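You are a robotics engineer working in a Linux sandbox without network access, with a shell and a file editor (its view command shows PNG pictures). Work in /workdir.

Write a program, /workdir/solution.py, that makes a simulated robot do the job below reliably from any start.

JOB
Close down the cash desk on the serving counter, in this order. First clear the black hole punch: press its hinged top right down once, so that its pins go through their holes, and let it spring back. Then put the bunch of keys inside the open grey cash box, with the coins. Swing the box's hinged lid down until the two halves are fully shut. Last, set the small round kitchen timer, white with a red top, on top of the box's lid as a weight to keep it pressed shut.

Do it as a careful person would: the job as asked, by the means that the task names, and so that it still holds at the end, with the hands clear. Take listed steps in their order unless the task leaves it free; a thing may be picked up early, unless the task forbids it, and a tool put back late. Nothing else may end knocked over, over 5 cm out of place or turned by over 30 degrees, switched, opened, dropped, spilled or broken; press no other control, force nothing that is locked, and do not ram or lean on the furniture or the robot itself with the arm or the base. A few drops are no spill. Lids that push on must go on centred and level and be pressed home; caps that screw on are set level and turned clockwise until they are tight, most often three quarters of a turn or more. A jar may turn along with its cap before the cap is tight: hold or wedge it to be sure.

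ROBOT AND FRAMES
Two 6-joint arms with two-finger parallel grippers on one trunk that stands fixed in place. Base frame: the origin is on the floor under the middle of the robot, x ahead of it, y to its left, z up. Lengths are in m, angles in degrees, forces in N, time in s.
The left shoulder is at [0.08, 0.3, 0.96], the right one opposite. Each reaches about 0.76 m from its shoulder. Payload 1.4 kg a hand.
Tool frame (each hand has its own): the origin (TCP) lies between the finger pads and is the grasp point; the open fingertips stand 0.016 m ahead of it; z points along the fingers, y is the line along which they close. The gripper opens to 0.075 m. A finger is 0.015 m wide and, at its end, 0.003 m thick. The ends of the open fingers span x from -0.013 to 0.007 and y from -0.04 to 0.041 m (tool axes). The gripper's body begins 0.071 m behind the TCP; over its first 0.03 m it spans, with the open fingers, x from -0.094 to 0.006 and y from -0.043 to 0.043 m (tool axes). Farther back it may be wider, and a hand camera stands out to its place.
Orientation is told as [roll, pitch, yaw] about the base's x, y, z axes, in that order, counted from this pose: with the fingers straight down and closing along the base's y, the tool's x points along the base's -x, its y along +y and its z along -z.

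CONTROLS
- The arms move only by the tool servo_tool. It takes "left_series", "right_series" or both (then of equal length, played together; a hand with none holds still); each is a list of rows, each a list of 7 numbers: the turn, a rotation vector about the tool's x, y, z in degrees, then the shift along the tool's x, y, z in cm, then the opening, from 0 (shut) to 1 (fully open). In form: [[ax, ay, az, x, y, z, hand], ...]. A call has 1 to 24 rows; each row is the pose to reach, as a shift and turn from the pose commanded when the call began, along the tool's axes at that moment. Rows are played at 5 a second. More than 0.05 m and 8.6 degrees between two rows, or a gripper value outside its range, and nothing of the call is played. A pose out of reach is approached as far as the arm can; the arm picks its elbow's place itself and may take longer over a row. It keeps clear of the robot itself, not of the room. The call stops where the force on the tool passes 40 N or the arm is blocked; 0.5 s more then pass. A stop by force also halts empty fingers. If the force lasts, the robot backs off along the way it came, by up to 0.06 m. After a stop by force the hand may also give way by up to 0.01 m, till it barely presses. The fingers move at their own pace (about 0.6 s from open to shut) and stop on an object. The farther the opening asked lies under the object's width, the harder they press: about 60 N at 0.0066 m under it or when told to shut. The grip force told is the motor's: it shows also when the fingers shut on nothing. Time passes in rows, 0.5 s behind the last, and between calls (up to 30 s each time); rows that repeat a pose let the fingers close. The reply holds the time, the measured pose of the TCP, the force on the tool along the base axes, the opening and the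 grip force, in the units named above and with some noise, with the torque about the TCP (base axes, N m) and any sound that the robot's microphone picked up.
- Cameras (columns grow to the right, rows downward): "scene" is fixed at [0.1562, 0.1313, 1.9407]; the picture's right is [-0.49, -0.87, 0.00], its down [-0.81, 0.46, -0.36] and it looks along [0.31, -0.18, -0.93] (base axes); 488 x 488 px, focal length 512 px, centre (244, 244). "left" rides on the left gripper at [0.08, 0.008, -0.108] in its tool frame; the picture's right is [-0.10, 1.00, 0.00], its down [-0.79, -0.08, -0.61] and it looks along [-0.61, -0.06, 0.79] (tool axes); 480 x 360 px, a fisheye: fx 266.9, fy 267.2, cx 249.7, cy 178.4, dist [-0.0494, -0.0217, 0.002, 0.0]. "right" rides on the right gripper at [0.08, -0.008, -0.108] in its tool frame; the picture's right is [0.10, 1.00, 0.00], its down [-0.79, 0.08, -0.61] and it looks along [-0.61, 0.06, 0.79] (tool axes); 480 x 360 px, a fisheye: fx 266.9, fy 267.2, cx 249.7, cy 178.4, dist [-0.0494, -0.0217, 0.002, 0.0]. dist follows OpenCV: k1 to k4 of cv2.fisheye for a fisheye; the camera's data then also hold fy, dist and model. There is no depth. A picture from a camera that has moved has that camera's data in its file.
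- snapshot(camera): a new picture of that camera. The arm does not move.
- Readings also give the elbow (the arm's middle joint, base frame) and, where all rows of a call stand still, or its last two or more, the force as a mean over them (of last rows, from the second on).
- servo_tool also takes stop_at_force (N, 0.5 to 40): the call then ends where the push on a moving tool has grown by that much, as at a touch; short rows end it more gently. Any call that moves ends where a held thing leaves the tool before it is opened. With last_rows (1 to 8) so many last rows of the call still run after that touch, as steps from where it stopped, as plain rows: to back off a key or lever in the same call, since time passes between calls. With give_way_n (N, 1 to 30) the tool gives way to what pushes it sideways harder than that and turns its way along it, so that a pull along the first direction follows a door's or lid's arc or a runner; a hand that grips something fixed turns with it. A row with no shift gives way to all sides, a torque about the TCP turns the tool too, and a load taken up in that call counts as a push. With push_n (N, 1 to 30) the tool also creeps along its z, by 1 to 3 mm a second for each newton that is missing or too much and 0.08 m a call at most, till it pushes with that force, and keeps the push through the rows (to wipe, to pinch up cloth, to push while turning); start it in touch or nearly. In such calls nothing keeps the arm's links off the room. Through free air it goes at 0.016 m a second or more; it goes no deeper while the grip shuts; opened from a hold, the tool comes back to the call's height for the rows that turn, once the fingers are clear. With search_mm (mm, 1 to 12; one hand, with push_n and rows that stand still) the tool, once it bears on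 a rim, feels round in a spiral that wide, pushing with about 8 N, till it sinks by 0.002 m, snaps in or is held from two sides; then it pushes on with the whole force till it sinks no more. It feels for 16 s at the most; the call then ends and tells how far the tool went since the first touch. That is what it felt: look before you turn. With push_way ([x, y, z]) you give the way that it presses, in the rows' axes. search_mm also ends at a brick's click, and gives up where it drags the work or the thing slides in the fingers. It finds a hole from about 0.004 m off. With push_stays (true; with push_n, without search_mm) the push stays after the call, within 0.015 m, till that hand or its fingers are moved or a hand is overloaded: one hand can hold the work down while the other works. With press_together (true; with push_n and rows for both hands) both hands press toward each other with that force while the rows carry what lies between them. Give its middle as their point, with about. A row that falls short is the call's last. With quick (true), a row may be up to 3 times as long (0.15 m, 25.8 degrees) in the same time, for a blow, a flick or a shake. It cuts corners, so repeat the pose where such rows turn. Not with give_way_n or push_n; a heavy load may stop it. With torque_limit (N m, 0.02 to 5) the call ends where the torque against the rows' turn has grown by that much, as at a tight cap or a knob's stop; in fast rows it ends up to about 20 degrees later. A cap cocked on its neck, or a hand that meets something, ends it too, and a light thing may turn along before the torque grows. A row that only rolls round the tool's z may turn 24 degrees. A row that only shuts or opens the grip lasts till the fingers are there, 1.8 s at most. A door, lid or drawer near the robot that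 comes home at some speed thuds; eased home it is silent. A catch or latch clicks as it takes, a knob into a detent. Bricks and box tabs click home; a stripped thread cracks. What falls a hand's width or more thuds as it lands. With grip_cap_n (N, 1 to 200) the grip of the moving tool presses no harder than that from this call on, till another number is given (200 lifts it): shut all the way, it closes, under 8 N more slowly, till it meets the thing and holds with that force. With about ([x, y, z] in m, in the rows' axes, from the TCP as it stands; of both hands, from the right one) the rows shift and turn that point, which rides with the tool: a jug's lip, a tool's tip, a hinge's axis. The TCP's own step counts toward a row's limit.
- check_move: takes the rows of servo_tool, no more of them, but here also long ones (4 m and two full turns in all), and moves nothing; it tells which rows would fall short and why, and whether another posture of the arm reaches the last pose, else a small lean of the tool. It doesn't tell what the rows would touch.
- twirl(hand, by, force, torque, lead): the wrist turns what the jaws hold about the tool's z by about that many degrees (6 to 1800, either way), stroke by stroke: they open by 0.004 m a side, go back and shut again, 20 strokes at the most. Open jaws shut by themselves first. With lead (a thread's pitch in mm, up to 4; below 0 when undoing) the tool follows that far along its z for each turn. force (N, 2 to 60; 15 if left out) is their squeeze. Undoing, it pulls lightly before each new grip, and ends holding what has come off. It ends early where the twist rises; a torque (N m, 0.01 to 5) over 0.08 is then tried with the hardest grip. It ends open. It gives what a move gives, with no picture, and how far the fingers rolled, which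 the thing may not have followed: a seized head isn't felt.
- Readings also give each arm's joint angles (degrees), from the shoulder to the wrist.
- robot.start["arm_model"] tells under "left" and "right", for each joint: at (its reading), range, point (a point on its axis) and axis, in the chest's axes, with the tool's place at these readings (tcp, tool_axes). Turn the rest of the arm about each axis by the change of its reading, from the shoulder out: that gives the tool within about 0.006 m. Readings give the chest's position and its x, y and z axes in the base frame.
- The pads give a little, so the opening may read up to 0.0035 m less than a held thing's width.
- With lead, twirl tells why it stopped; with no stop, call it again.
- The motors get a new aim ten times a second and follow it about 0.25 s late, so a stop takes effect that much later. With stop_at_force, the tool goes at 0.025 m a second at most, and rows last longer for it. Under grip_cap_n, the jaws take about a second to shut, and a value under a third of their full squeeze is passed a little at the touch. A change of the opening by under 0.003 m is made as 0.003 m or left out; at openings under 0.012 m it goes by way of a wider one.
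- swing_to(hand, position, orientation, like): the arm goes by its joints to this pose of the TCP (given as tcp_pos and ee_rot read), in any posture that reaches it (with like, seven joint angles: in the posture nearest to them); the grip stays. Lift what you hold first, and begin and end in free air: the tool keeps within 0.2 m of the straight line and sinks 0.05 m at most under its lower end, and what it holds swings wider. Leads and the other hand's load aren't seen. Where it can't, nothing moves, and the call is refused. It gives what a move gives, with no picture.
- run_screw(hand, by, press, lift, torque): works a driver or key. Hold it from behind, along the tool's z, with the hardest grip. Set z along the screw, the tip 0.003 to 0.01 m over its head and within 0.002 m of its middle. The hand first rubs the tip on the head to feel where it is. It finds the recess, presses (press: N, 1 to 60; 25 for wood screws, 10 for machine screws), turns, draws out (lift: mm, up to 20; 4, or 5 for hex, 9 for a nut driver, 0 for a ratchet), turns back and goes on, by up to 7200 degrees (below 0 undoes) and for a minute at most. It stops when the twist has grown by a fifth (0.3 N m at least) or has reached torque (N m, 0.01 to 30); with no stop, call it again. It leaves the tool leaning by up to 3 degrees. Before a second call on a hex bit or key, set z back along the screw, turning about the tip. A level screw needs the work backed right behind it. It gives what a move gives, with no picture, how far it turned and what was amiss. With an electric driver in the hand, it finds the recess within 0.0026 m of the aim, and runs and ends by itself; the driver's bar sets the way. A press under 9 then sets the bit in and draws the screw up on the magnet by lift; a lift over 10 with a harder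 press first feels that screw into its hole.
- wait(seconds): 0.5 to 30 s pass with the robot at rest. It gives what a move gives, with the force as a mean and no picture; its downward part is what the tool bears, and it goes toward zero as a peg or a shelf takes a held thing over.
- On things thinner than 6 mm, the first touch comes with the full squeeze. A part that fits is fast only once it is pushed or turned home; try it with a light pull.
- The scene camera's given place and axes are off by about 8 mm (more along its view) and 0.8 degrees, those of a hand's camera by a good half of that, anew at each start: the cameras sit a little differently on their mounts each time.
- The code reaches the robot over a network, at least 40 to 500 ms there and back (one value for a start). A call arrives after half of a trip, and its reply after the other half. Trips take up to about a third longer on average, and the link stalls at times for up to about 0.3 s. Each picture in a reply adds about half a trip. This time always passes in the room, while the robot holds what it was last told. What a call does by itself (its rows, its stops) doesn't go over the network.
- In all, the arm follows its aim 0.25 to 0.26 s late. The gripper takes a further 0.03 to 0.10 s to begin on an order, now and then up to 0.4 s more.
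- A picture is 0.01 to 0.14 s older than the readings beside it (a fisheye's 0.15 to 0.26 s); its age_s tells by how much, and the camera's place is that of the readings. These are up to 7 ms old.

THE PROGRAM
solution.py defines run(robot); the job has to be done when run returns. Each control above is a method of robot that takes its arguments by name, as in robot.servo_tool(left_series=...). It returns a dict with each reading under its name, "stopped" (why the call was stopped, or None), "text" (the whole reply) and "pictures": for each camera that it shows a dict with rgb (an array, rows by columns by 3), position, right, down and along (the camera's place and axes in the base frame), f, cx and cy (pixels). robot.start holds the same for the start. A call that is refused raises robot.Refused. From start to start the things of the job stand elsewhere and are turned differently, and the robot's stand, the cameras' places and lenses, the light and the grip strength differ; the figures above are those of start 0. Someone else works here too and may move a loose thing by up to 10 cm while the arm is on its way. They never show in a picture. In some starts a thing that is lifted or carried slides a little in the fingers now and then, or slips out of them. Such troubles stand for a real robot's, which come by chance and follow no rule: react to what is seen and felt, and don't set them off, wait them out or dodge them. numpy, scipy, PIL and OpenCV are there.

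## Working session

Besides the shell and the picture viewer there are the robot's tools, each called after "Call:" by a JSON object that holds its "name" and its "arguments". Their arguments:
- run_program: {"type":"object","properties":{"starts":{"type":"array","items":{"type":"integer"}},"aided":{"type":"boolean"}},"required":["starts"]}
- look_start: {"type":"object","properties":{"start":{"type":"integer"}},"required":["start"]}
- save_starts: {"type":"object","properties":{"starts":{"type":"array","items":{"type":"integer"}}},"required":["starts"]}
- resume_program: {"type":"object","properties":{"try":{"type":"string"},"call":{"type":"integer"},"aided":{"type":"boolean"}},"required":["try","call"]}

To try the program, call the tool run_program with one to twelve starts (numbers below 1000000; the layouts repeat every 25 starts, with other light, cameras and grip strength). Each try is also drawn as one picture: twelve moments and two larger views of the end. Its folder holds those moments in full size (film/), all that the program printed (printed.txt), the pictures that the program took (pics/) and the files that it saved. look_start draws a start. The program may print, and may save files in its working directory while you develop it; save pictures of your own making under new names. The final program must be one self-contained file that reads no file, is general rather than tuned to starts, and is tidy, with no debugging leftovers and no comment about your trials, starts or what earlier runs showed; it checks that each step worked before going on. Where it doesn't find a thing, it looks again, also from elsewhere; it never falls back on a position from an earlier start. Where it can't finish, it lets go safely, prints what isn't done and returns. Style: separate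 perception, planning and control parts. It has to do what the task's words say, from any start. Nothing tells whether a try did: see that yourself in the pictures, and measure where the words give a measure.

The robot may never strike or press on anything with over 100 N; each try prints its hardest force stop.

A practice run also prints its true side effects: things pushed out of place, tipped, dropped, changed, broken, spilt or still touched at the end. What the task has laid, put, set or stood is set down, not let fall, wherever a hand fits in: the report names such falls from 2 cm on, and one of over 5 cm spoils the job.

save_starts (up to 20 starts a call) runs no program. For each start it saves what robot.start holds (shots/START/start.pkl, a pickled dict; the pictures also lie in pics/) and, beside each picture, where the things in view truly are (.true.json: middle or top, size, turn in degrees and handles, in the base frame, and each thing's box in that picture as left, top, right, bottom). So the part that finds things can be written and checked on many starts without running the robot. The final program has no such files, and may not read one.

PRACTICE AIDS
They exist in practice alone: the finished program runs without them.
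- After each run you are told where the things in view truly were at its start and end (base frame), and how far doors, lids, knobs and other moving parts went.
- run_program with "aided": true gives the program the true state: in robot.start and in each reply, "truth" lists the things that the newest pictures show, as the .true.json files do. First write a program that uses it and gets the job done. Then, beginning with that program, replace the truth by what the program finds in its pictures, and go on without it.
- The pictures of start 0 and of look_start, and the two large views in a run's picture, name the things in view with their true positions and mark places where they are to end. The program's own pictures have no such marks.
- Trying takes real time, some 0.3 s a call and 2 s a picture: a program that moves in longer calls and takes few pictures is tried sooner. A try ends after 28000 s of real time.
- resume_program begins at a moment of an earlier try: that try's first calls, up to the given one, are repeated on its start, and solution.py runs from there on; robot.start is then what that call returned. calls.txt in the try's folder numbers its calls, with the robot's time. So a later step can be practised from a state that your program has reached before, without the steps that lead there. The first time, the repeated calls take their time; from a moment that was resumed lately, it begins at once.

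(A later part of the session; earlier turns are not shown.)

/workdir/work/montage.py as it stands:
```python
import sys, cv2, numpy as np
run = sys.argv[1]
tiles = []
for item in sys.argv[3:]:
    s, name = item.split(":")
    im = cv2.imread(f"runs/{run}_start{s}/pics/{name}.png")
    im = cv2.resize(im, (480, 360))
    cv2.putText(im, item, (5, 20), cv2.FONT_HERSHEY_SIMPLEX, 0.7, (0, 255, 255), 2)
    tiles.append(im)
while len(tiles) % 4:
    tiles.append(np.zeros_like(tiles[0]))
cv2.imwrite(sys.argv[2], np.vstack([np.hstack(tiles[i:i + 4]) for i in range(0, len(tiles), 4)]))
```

```bash
cd /workdir && cat src/h_job.py
```

```text
FAILED_FITS = (ValueError, QhullError, cv2.error)


class Job:
    """The steps of the job, each with its looks and its checks."""
    SURE = {"box": 0.38, "punch": 0.25, "timer": 0.3, "keys": 0.29}

    def __init__(self, robot):
        self.robot = robot
        self.arms = {hand: Arm(robot, hand) for hand in SIDES}
        self.desk = Desk()
        self.scene_fix = None
        self.picked_at = None
        self.punched = False

    # ---- Looking ---------------------------------------------------------------------

    def scene_view(self):
        view = View(self.robot.snapshot(camera="scene")["pictures"]["scene"])
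        if self.scene_fix is not None:
            view.pose = self.scene_fix @ view.pose
        for arm in self.arms.values():
            view.cover([solid.moved(arm.pose) for solid in hand_solids(arm.width)], 3)
            view.cover_balls(*arm.model.balls(arm.pose))
        return view

    def sure(self, name, sighting):
        log("  see", name, 1000 * sighting.pose.p, f"{sighting.pose.yaw:.1f} match {sighting.match:.2f} share {sighting.share:.2f}")
        return sighting.merit >= self.SURE[name]

    def spot(self, name, view, doubt=1e-5):
        """Search a whole view for a thing and note its place; gives its pose as seen, or None."""
        desk, level = self.desk, COUNTER_Z
        if name == "box":
            sighting, lid = find_box(view, colour_edges(view), desk.box)
            desk.lid = lid if sighting.merit >= self.SURE[name] else desk.lid
        elif name == "punch":
            sighting = find_punch(view)
        elif name == "keys":
            sighting = find_keys(view, colour_edges(view), level, doubt)
        else:
            level = COUNTER_Z + LID_TOP_Z
            sighting = find_timer(view, level, doubt)
            if desk.lid > 0.0 or not desk.over_box(sighting.pose, 0.015):
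                level = COUNTER_Z
                sighting = find_timer(view, level, doubt)
        if not self.sure(name, sighting):
            return None
        setattr(desk, name, upright(sighting.pose, level))
        desk.extend()
        return sighting.pose

    def survey(self):
        """Find the things from above, with both arms out of the way."""
        self.park()
        view, desk = self.scene_view(), self.desk
        box = self.spot("box", view)
        if box is None:
            self.search_for("box")
        elif self.scene_fix is None:
            self.scene_fix = desk.box @ box.inverse()
            view.pose = self.scene_fix @ view.pose
        log("  lid", desk.lid)
        desk.timer = desk.keys = None
        self.spot("timer", view)
        if desk.lid > 0.0:
            self.spot("keys", view)
        view.cover([part.moved(desk.box) for part in box_parts(desk.lid)[0]], 1)
        self.spot("punch", view)

    def views_of(self, arm, points, distances, count):
        """Take the hand to places from which it sees these points, one after the other, and give each view."""
        earlier = []
        while len(earlier) < count:
            pose = plan_view(arm.model, self.desk, points, distances, earlier)
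            if pose is None:
                return
            self.park(but=arm)
            arm.travel(pose, self.desk.in_transit(), FULL_OPENING)
            earlier.append(pose)
            yield arm.view()

    def search_for(self, name):
        """Look over the counter with the hands' cameras for a thing that the scene camera misses."""
        for y in (-0.35, -0.5, -0.2, -0.05, 0.1, 0.25, 0.4)[::-1 if name in ("punch", "timer") else 1]:
            patch = circle(0.09, 0.0, 8) + [0.53, y, COUNTER_Z]
            distances = (0.22, 0.36) if name == "box" else (0.12, 0.24)
            for view, _ in self.views_of(self.arms["left" if y > 0 else "right"], patch, distances, 2):
                if self.spot(name, view, 0.006) is not None:
                    return
        raise Trouble(f"the {name} cannot be found")

    def calibrate(self):
        """Look at the box from several sides with each hand, and learn how the arms misread their poses."""
        desk, looks = self.desk, []
        rims = np.vstack([sample_line(rim, 0.04, True)[0] for rim in box_parts(desk.lid)[1][:2]])
        box = desk.box
        desk.doubt = 0.015
        for hand, arm in self.arms.items():
            first, good = len(looks), 0
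            for view, tool in self.views_of(arm, desk.box.apply(rims), (0.08, 0.22), 7):
                seen = track_box(view, colour_edges(view), box, desk.lid, [2.5] * 3 + [0.012] * 3, tool.p)
                if self.sure("box", seen):
                    looks.append((hand, arm.model.joints(tool), seen.pose.inverse() @ tool))
                    models, box, agree = calibrate(looks, desk.box)
                    arm.model, good = models[hand], agree[first:].sum()
                    log("  cal", hand, agree, 1000 * box.p[:2], models[hand].joint_error)
                if good >= 3:
                    break
            if good < 2:
                raise Trouble(f"the {hand} camera does not find the box where it was")
        for hand, arm in self.arms.items():
            arm.model = models[hand]
        correction = box @ desk.box.inverse()
        if self.scene_fix is not None:
            self.scene_fix = correction @ self.scene_fix
        others = [None if pose is None else correction @ pose for pose in (desk.punch, desk.timer, desk.keys)]
        self.desk = Desk(box, desk.lid, *others)
        self.desk.extend()

    def look_at_box(self, arm, load=None):
        """The box's pose as this arm has it. Where its camera sees too little, the scene camera has to agree."""
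        desk = self.desk
        view, tool = arm.view()
        if load is not None:
            view.cover([Solid(tool.apply(load))], 4)
        sighting = track_box(view, colour_edges(view), desk.box, desk.lid, [0.7, 0.7, 1.2, 0.005, 0.005, 0.005], tool.p)
        near = apart(sighting.pose @ desk.box.inverse() @ tool, tool)[0] < 0.02
        if not (self.sure("box", sighting) and near):
            view = self.scene_view()
            above = track_box(view, colour_edges(view), desk.box, desk.lid, flat_spread(0.004, 1.0), desk.box.p)
            if not self.sure("box", above) or apart(above.pose, desk.box)[0] > 0.008:
                raise Trouble("the cash box is not where it was")
        return sighting.pose if near and sighting.merit > 0.25 else desk.box

    def look_at(self, arm, name, believed):
        """A thing's pose as this arm has it."""
        if name == "box":
            return self.look_at_box(arm)
        view, _ = arm.view()
        if name == "keys":
            sighting = find_keys(view, colour_edges(view), believed.p[2], 0.004)
        elif name == "punch":
            sighting = track_punch(view, believed)
        else:
            sighting = track_timer(view, believed, [0.01] * 3 + [0.006] * 3)
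        if not self.sure(name, sighting):
            raise Trouble(f"the hand does not see the {name} as expected")
        return sighting.pose

    def look_at_held_timer(self, arm, believed):
        """The timer's pose in the tool frame; it can slide and tip only in the plane of the finger pads."""
        view, _ = arm.view()
        view.pose = arm.mount
        guesses = [believed @ standing(0, 0, -slid) for slid in (0.0, 0.006, 0.012, 0.018)]
        spread = [1.5, 5.0, 1.5, 0.004, 0.0007, 0.004]
        sighting = max((track_timer(view, guess, spread) for guess in guesses), key=lambda s: s.merit)
        log("  held", 1000 * sighting.pose.p, sighting.merit, arm.width, 1000 * arm.lag)
        if not self.sure("timer", sighting):
            raise Trouble("the timer is not seen in the fingers")
        return sighting.pose

    # ---- Moving ----------------------------------------------------------------------

    def park(self, but=None):
        for hand, arm in self.arms.items():
            rest = Pose(np.array([0.23, 0.42 * SIDES[hand], 1.02]), pointing(20 * SIDES[hand], 15))
            if arm is but or apart(arm.pose, rest)[0] < 0.04:
                continue
            if arm.reply is self.robot.start:
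                arm.follow([arm.pose.shifted([-0.02, 0, 0.04]), rest], 0.025)
            else:
                arm.travel(rest, self.desk.in_transit(), FULL_OPENING)

    def close_in(self, name, planner, opening):
        """Bring a hand to the first pose of the best plan for a thing, and look at the thing from there.

        Gives the arm, the thing's pose as seen and the plan's poses in the thing's frame.
        """
        if getattr(self.desk, name) is None:
            self.search_for(name)
        for _ in range(4):
            plan = cheapest(planner(arm.model, self.desk) for arm in self.arms.values())
            if plan.poses is None:
                raise Trouble(f"no hand can get at the {name}")
            arm, believed = self.arms[plan.hand], getattr(self.desk, name)
            log("  plan", name, plan.hand, f"cost {plan.cost:.1f}", arm.model.joints(plan.poses[-1]))
            self.park(but=arm)
            arm.travel(plan.poses[0], self.desk.in_transit(), opening)
            seen = self.look_at(arm, name, believed)
            shift, swing = apart(upright(seen, believed.p[2]), believed)
            if name == "box" or (shift < 0.012 and swing < 8):
                return arm, seen, believed.inverse() @ plan.poses
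            setattr(self.desk, name, upright(seen, believed.p[2]))
            self.desk.extend()
        raise Trouble(f"the place of the {name} keeps changing")

    def pick_up(self, arm, force, width, height):
        """Grip what is between the fingers, check that it is as wide as it should be, and lift it."""
        opening, place = arm.opening, arm.pose
        arm.grip(force)
        log("  grip", arm.width)
        arm.view()  # DEBUG
        if abs(arm.width - width) > 0.0035:
            arm.release(opening)
            raise Trouble("the fingers have not got the right hold")
        self.picked_at = place
        arm.slide(place.shifted(height * UP))

    def carry_to_box(self, arm, plan, load):
        """Take the held thing to the plan's first pose; gives the plan's poses fitted to the box as seen from there."""
        if plan.poses is None:
            raise Trouble("there is no room to set the load down")
        arm.travel(plan.poses[0], self.desk.in_transit(), load=load)
        if not arm.holding:
            raise Trouble("the fingers have lost their load")
        return self.look_at_box(arm, load) @ self.desk.box.inverse() @ plan.poses

    def put_back(self, arm):
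        """Set the held thing down where it was taken or, with no way there, on what lies below."""
        with suppress(Trouble):
            load = cuboid((-0.03, 0.03), (-0.03, 0.03), (0.03,))
            arm.travel(self.picked_at.shifted(0.04 * UP), self.desk.in_transit(), load=load)
            arm.slide(self.picked_at.shifted(0.025 * UP))
        arm.sink(arm.pose, arm.pose.p[2] - COUNTER_Z, lambda: arm.lag[2] > 0.01, 0.007)
        arm.release(min(arm.width + 0.013, FULL_OPENING))
        arm.back_off(0.04)

    def recover(self):
        """Put back what a hand still holds, draw both hands clear and look at the desk again."""
        for arm in self.arms.values():
            if arm.holding:
                self.put_back(arm)
            elif arm.pose.p[0] > 0.33 and arm.pose.p[2] < COUNTER_Z + 0.06:
                arm.back_off(0.04)
        self.survey()

    # ---- The steps -------------------------------------------------------------------

    def get_ready(self):
        self.survey()
        self.calibrate()
        for name in ("punch", "timer"):
            if getattr(self.desk, name) is None:
                self.search_for(name)

    def press_punch(self, arm, above, over, touch, pressed):
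        """Press the lever to its stop, which shows by a thud or else by the depth."""
        slope = (pressed.p - touch.p) / (touch.p[2] - pressed.p[2])

        def slid_off():
            return np.linalg.norm(arm.astray(touch, slope)) > 0.015

        def thudded():
            return "thud" in arm.heard and touch.p[2] - arm.pose.p[2] > 0.014

        arm.slide(over, 0.002)
        arm.heard = ""
        depth = arm.sink(touch, 0.035, lambda: thudded() or slid_off() or arm.force > 35, 0.009, slope)
        self.punched = (thudded() or depth > 0.026) and not slid_off()
        if self.punched and arm.force < 34:
            arm.play([arm.aim.shifted(-step * UP) for step in (0.004, 0.008, 0.008)])
        arm.follow([over, above])

    def clear_punch(self):
        arm, punch, poses = self.close_in("punch", plan_punch_press, 0.0)
        if not self.punched:
            self.press_punch(arm, *(punch @ poses))
        if not self.punched:
            raise Trouble("the punch's top has not gone right down")
        view, _ = arm.view()
        if not lever_is_up(view, track_punch(view, punch).pose):
            raise Trouble("the punch's top has not sprung back")

    def stow_keys(self):
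        if self.desk.keys is None:
            self.search_for("keys")
        if self.desk.over_box(self.desk.keys, 0.0):
            return
        arm, keys, (_, near, over, grasp) = self.close_in("keys", plan_key_grasp, LOOK_OPENING)
        arm.slide(keys @ near)
        keys = self.look_at(arm, "keys", keys)
        shift, swing = apart(arm.pose, keys @ near)
        if shift > 0.015 or swing > 10:
            raise Trouble("the keys have moved")
        arm.slide(keys @ over, opening=KEY_OPENING)
        arm.touch_down(keys @ grasp, 0.014)
        arm.view()  # DEBUG
        self.pick_up(arm, 30, KEY_BLADE_WIDTH, 0.025)
        plan = plan_key_drop(arm.model, self.desk, grasp.inverse())
        above, over, down = self.carry_to_box(arm, plan, grasp.inverse().apply(KEY_OUTLINE))
        arm.slide(over)
        arm.touch_down(down, 0.006)
        log("  release", arm.width, 1000 * (arm.pose.p - down.p))
        if arm.holding and arm.pose.p[2] > down.p[2] + 0.02:
            raise Trouble("the keys do not reach the box's floor")
        arm.release(KEY_OPENING)
        arm.follow([arm.pose.shifted(0.015 * UP), over, above])
        arm.release(LOOK_OPENING)
        if not self.desk.over_box(self.spot("keys", arm.view()[0], 0.006), 0.0):
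            raise Trouble("the keys are not seen in the box")

    def swing_lid(self):
        if self.desk.lid == 0.0:
            return
        arm, box, poses = self.close_in("box", plan_lid_swing, FULL_OPENING)
        _, fork, *arc, lowest, outside, _ = box @ poses
        for listener in self.arms.values():
            listener.heard = ""
        arm.slide(fork, 0.003)
        try:
            for pose in arc:
                arm.slide(pose, 0.007)
                log("   lid", 0, 1000 * (arm.pose.p - pose.p), 1000 * arm.lag, arm.force, arm.heard)
            arm.slide(lowest, 0.003)
            arm.slide(outside, 0.007)
        finally:
            arm.back_off(0.03)
        self.desk.lid = 0.0
        self.survey()
        if self.desk.lid > 0.0:
            raise Trouble("the lid has stayed up")

    def latch_lid(self):
        if any("click" in arm.heard for arm in self.arms.values()):
            return
        arm, box, poses = self.close_in("box", plan_lid_press, 0.0)
        above, over, touch, _ = box @ poses
        arm.slide(over)
        depth = arm.sink(touch, 0.02, lambda: "click" in arm.heard or arm.force > 30 or arm.lag[2] > 0.085, 0.008)
        arm.follow([over, above])
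        if "click" not in arm.heard and depth < -0.002:
            raise Trouble("the lid does not go fully shut")

    def weight_lid(self):
        if self.desk.timer is None:
            self.search_for("timer")
        if self.desk.timer_on_lid():
            return
        arm, timer, (_, _, grasp, _) = self.close_in("timer", plan_timer_grasp, FULL_OPENING)
        for back in (0.048, 0.0):
            goal = (timer @ grasp).backed(back)
            arm.slide(goal, 0.0025)
            timer = self.look_at(arm, "timer", timer)
            if apart(timer @ grasp.backed(back), goal)[0] > 0.012:
                raise Trouble("the timer has moved")
        held = arm.pose.inverse() @ timer
        log("  miss", 1000 * (held.p - grasp.inverse().p))
        self.pick_up(arm, 30, 2 * TIMER_RADIUS - 0.001, 0.03)
        self.desk.timer = None
        taken, held = held, self.look_at_held_timer(arm, Pose(held.p * [1, 0, 1], held.R))
        if apart(taken, held)[0] > 0.013:
            raise Trouble("the timer has slid in the fingers")
        poses = self.carry_to_box(arm, plan_timer_drop(arm.model, self.desk, held), held.apply(TIMER.points[::3]))
        planned, held = held, self.look_at_held_timer(arm, held)
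        _, down, _, clear = poses.shifted(poses[1].at(planned.p) - poses[1].at(held.p))
        if not arm.touch_down(down, 0.015):
            raise Trouble("the timer does not find the lid")
        arm.view()  # DEBUG
        arm.release(FULL_OPENING)
        self.desk.timer = upright(arm.pose @ held)
        arm.follow([arm.pose.shifted(0.004 * UP), clear], lift=0.004)
        self.survey()
        if not self.desk.timer_on_lid():
            raise Trouble("the timer is not seen standing on the lid")


def attempt(job, step, tries=6):
    """Carry out a step, getting clear and looking again after each trouble; tells whether it was done."""
    for remaining in range(tries, -1, -1):
        try:
            if remaining < tries:
                job.recover()
            if remaining:
                step()
                return True
        except (Trouble, job.robot.Refused, *FAILED_FITS) as trouble:
            print(f"{step.__name__}: {trouble}")
            log("  TROUBLE", trouble)
    return False


def run(robot):
    job = Job(robot)
    watch(job)
    steps = ((job.get_ready, "finding the things"), (job.clear_punch, "clearing the punch"),
             (job.stow_keys, "putting the keys in the box"), (job.swing_lid, "swinging the lid down"),
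             (job.latch_lid, "pressing the lid home"), (job.weight_lid, "setting the timer on the lid"))
    try:
        for index, (step, _) in enumerate(steps):
            log("  STEP", step.__name__)
            if not attempt(job, step):
                print("Not done: " + "; ".join(name for _, name in steps[index:]) + ".")
                return
        print("The cash desk is closed down.")
    finally:
        dump(job)
```

```bash
cd /workdir && python3 work/montage.py 029 work/m.png 225:144_scene 225:149_left 225:154_scene 230:139_scene 230:144_right 230:149_scene; ls runs/029_start225/pics | tail -12; ls runs/029_start230/pics | tail -12
```

```text
162_left.json
162_left.png
166_left.json
166_left.png
173_left.json
173_left.png
177_left.json
177_left.png
178_left.json
178_left.png
196_scene.json
196_scene.png
157_left.json
157_left.png
162_left.json
162_left.png
169_left.json
169_left.png
173_left.json
173_left.png
174_left.json
174_left.png
193_scene.json
193_scene.png
```

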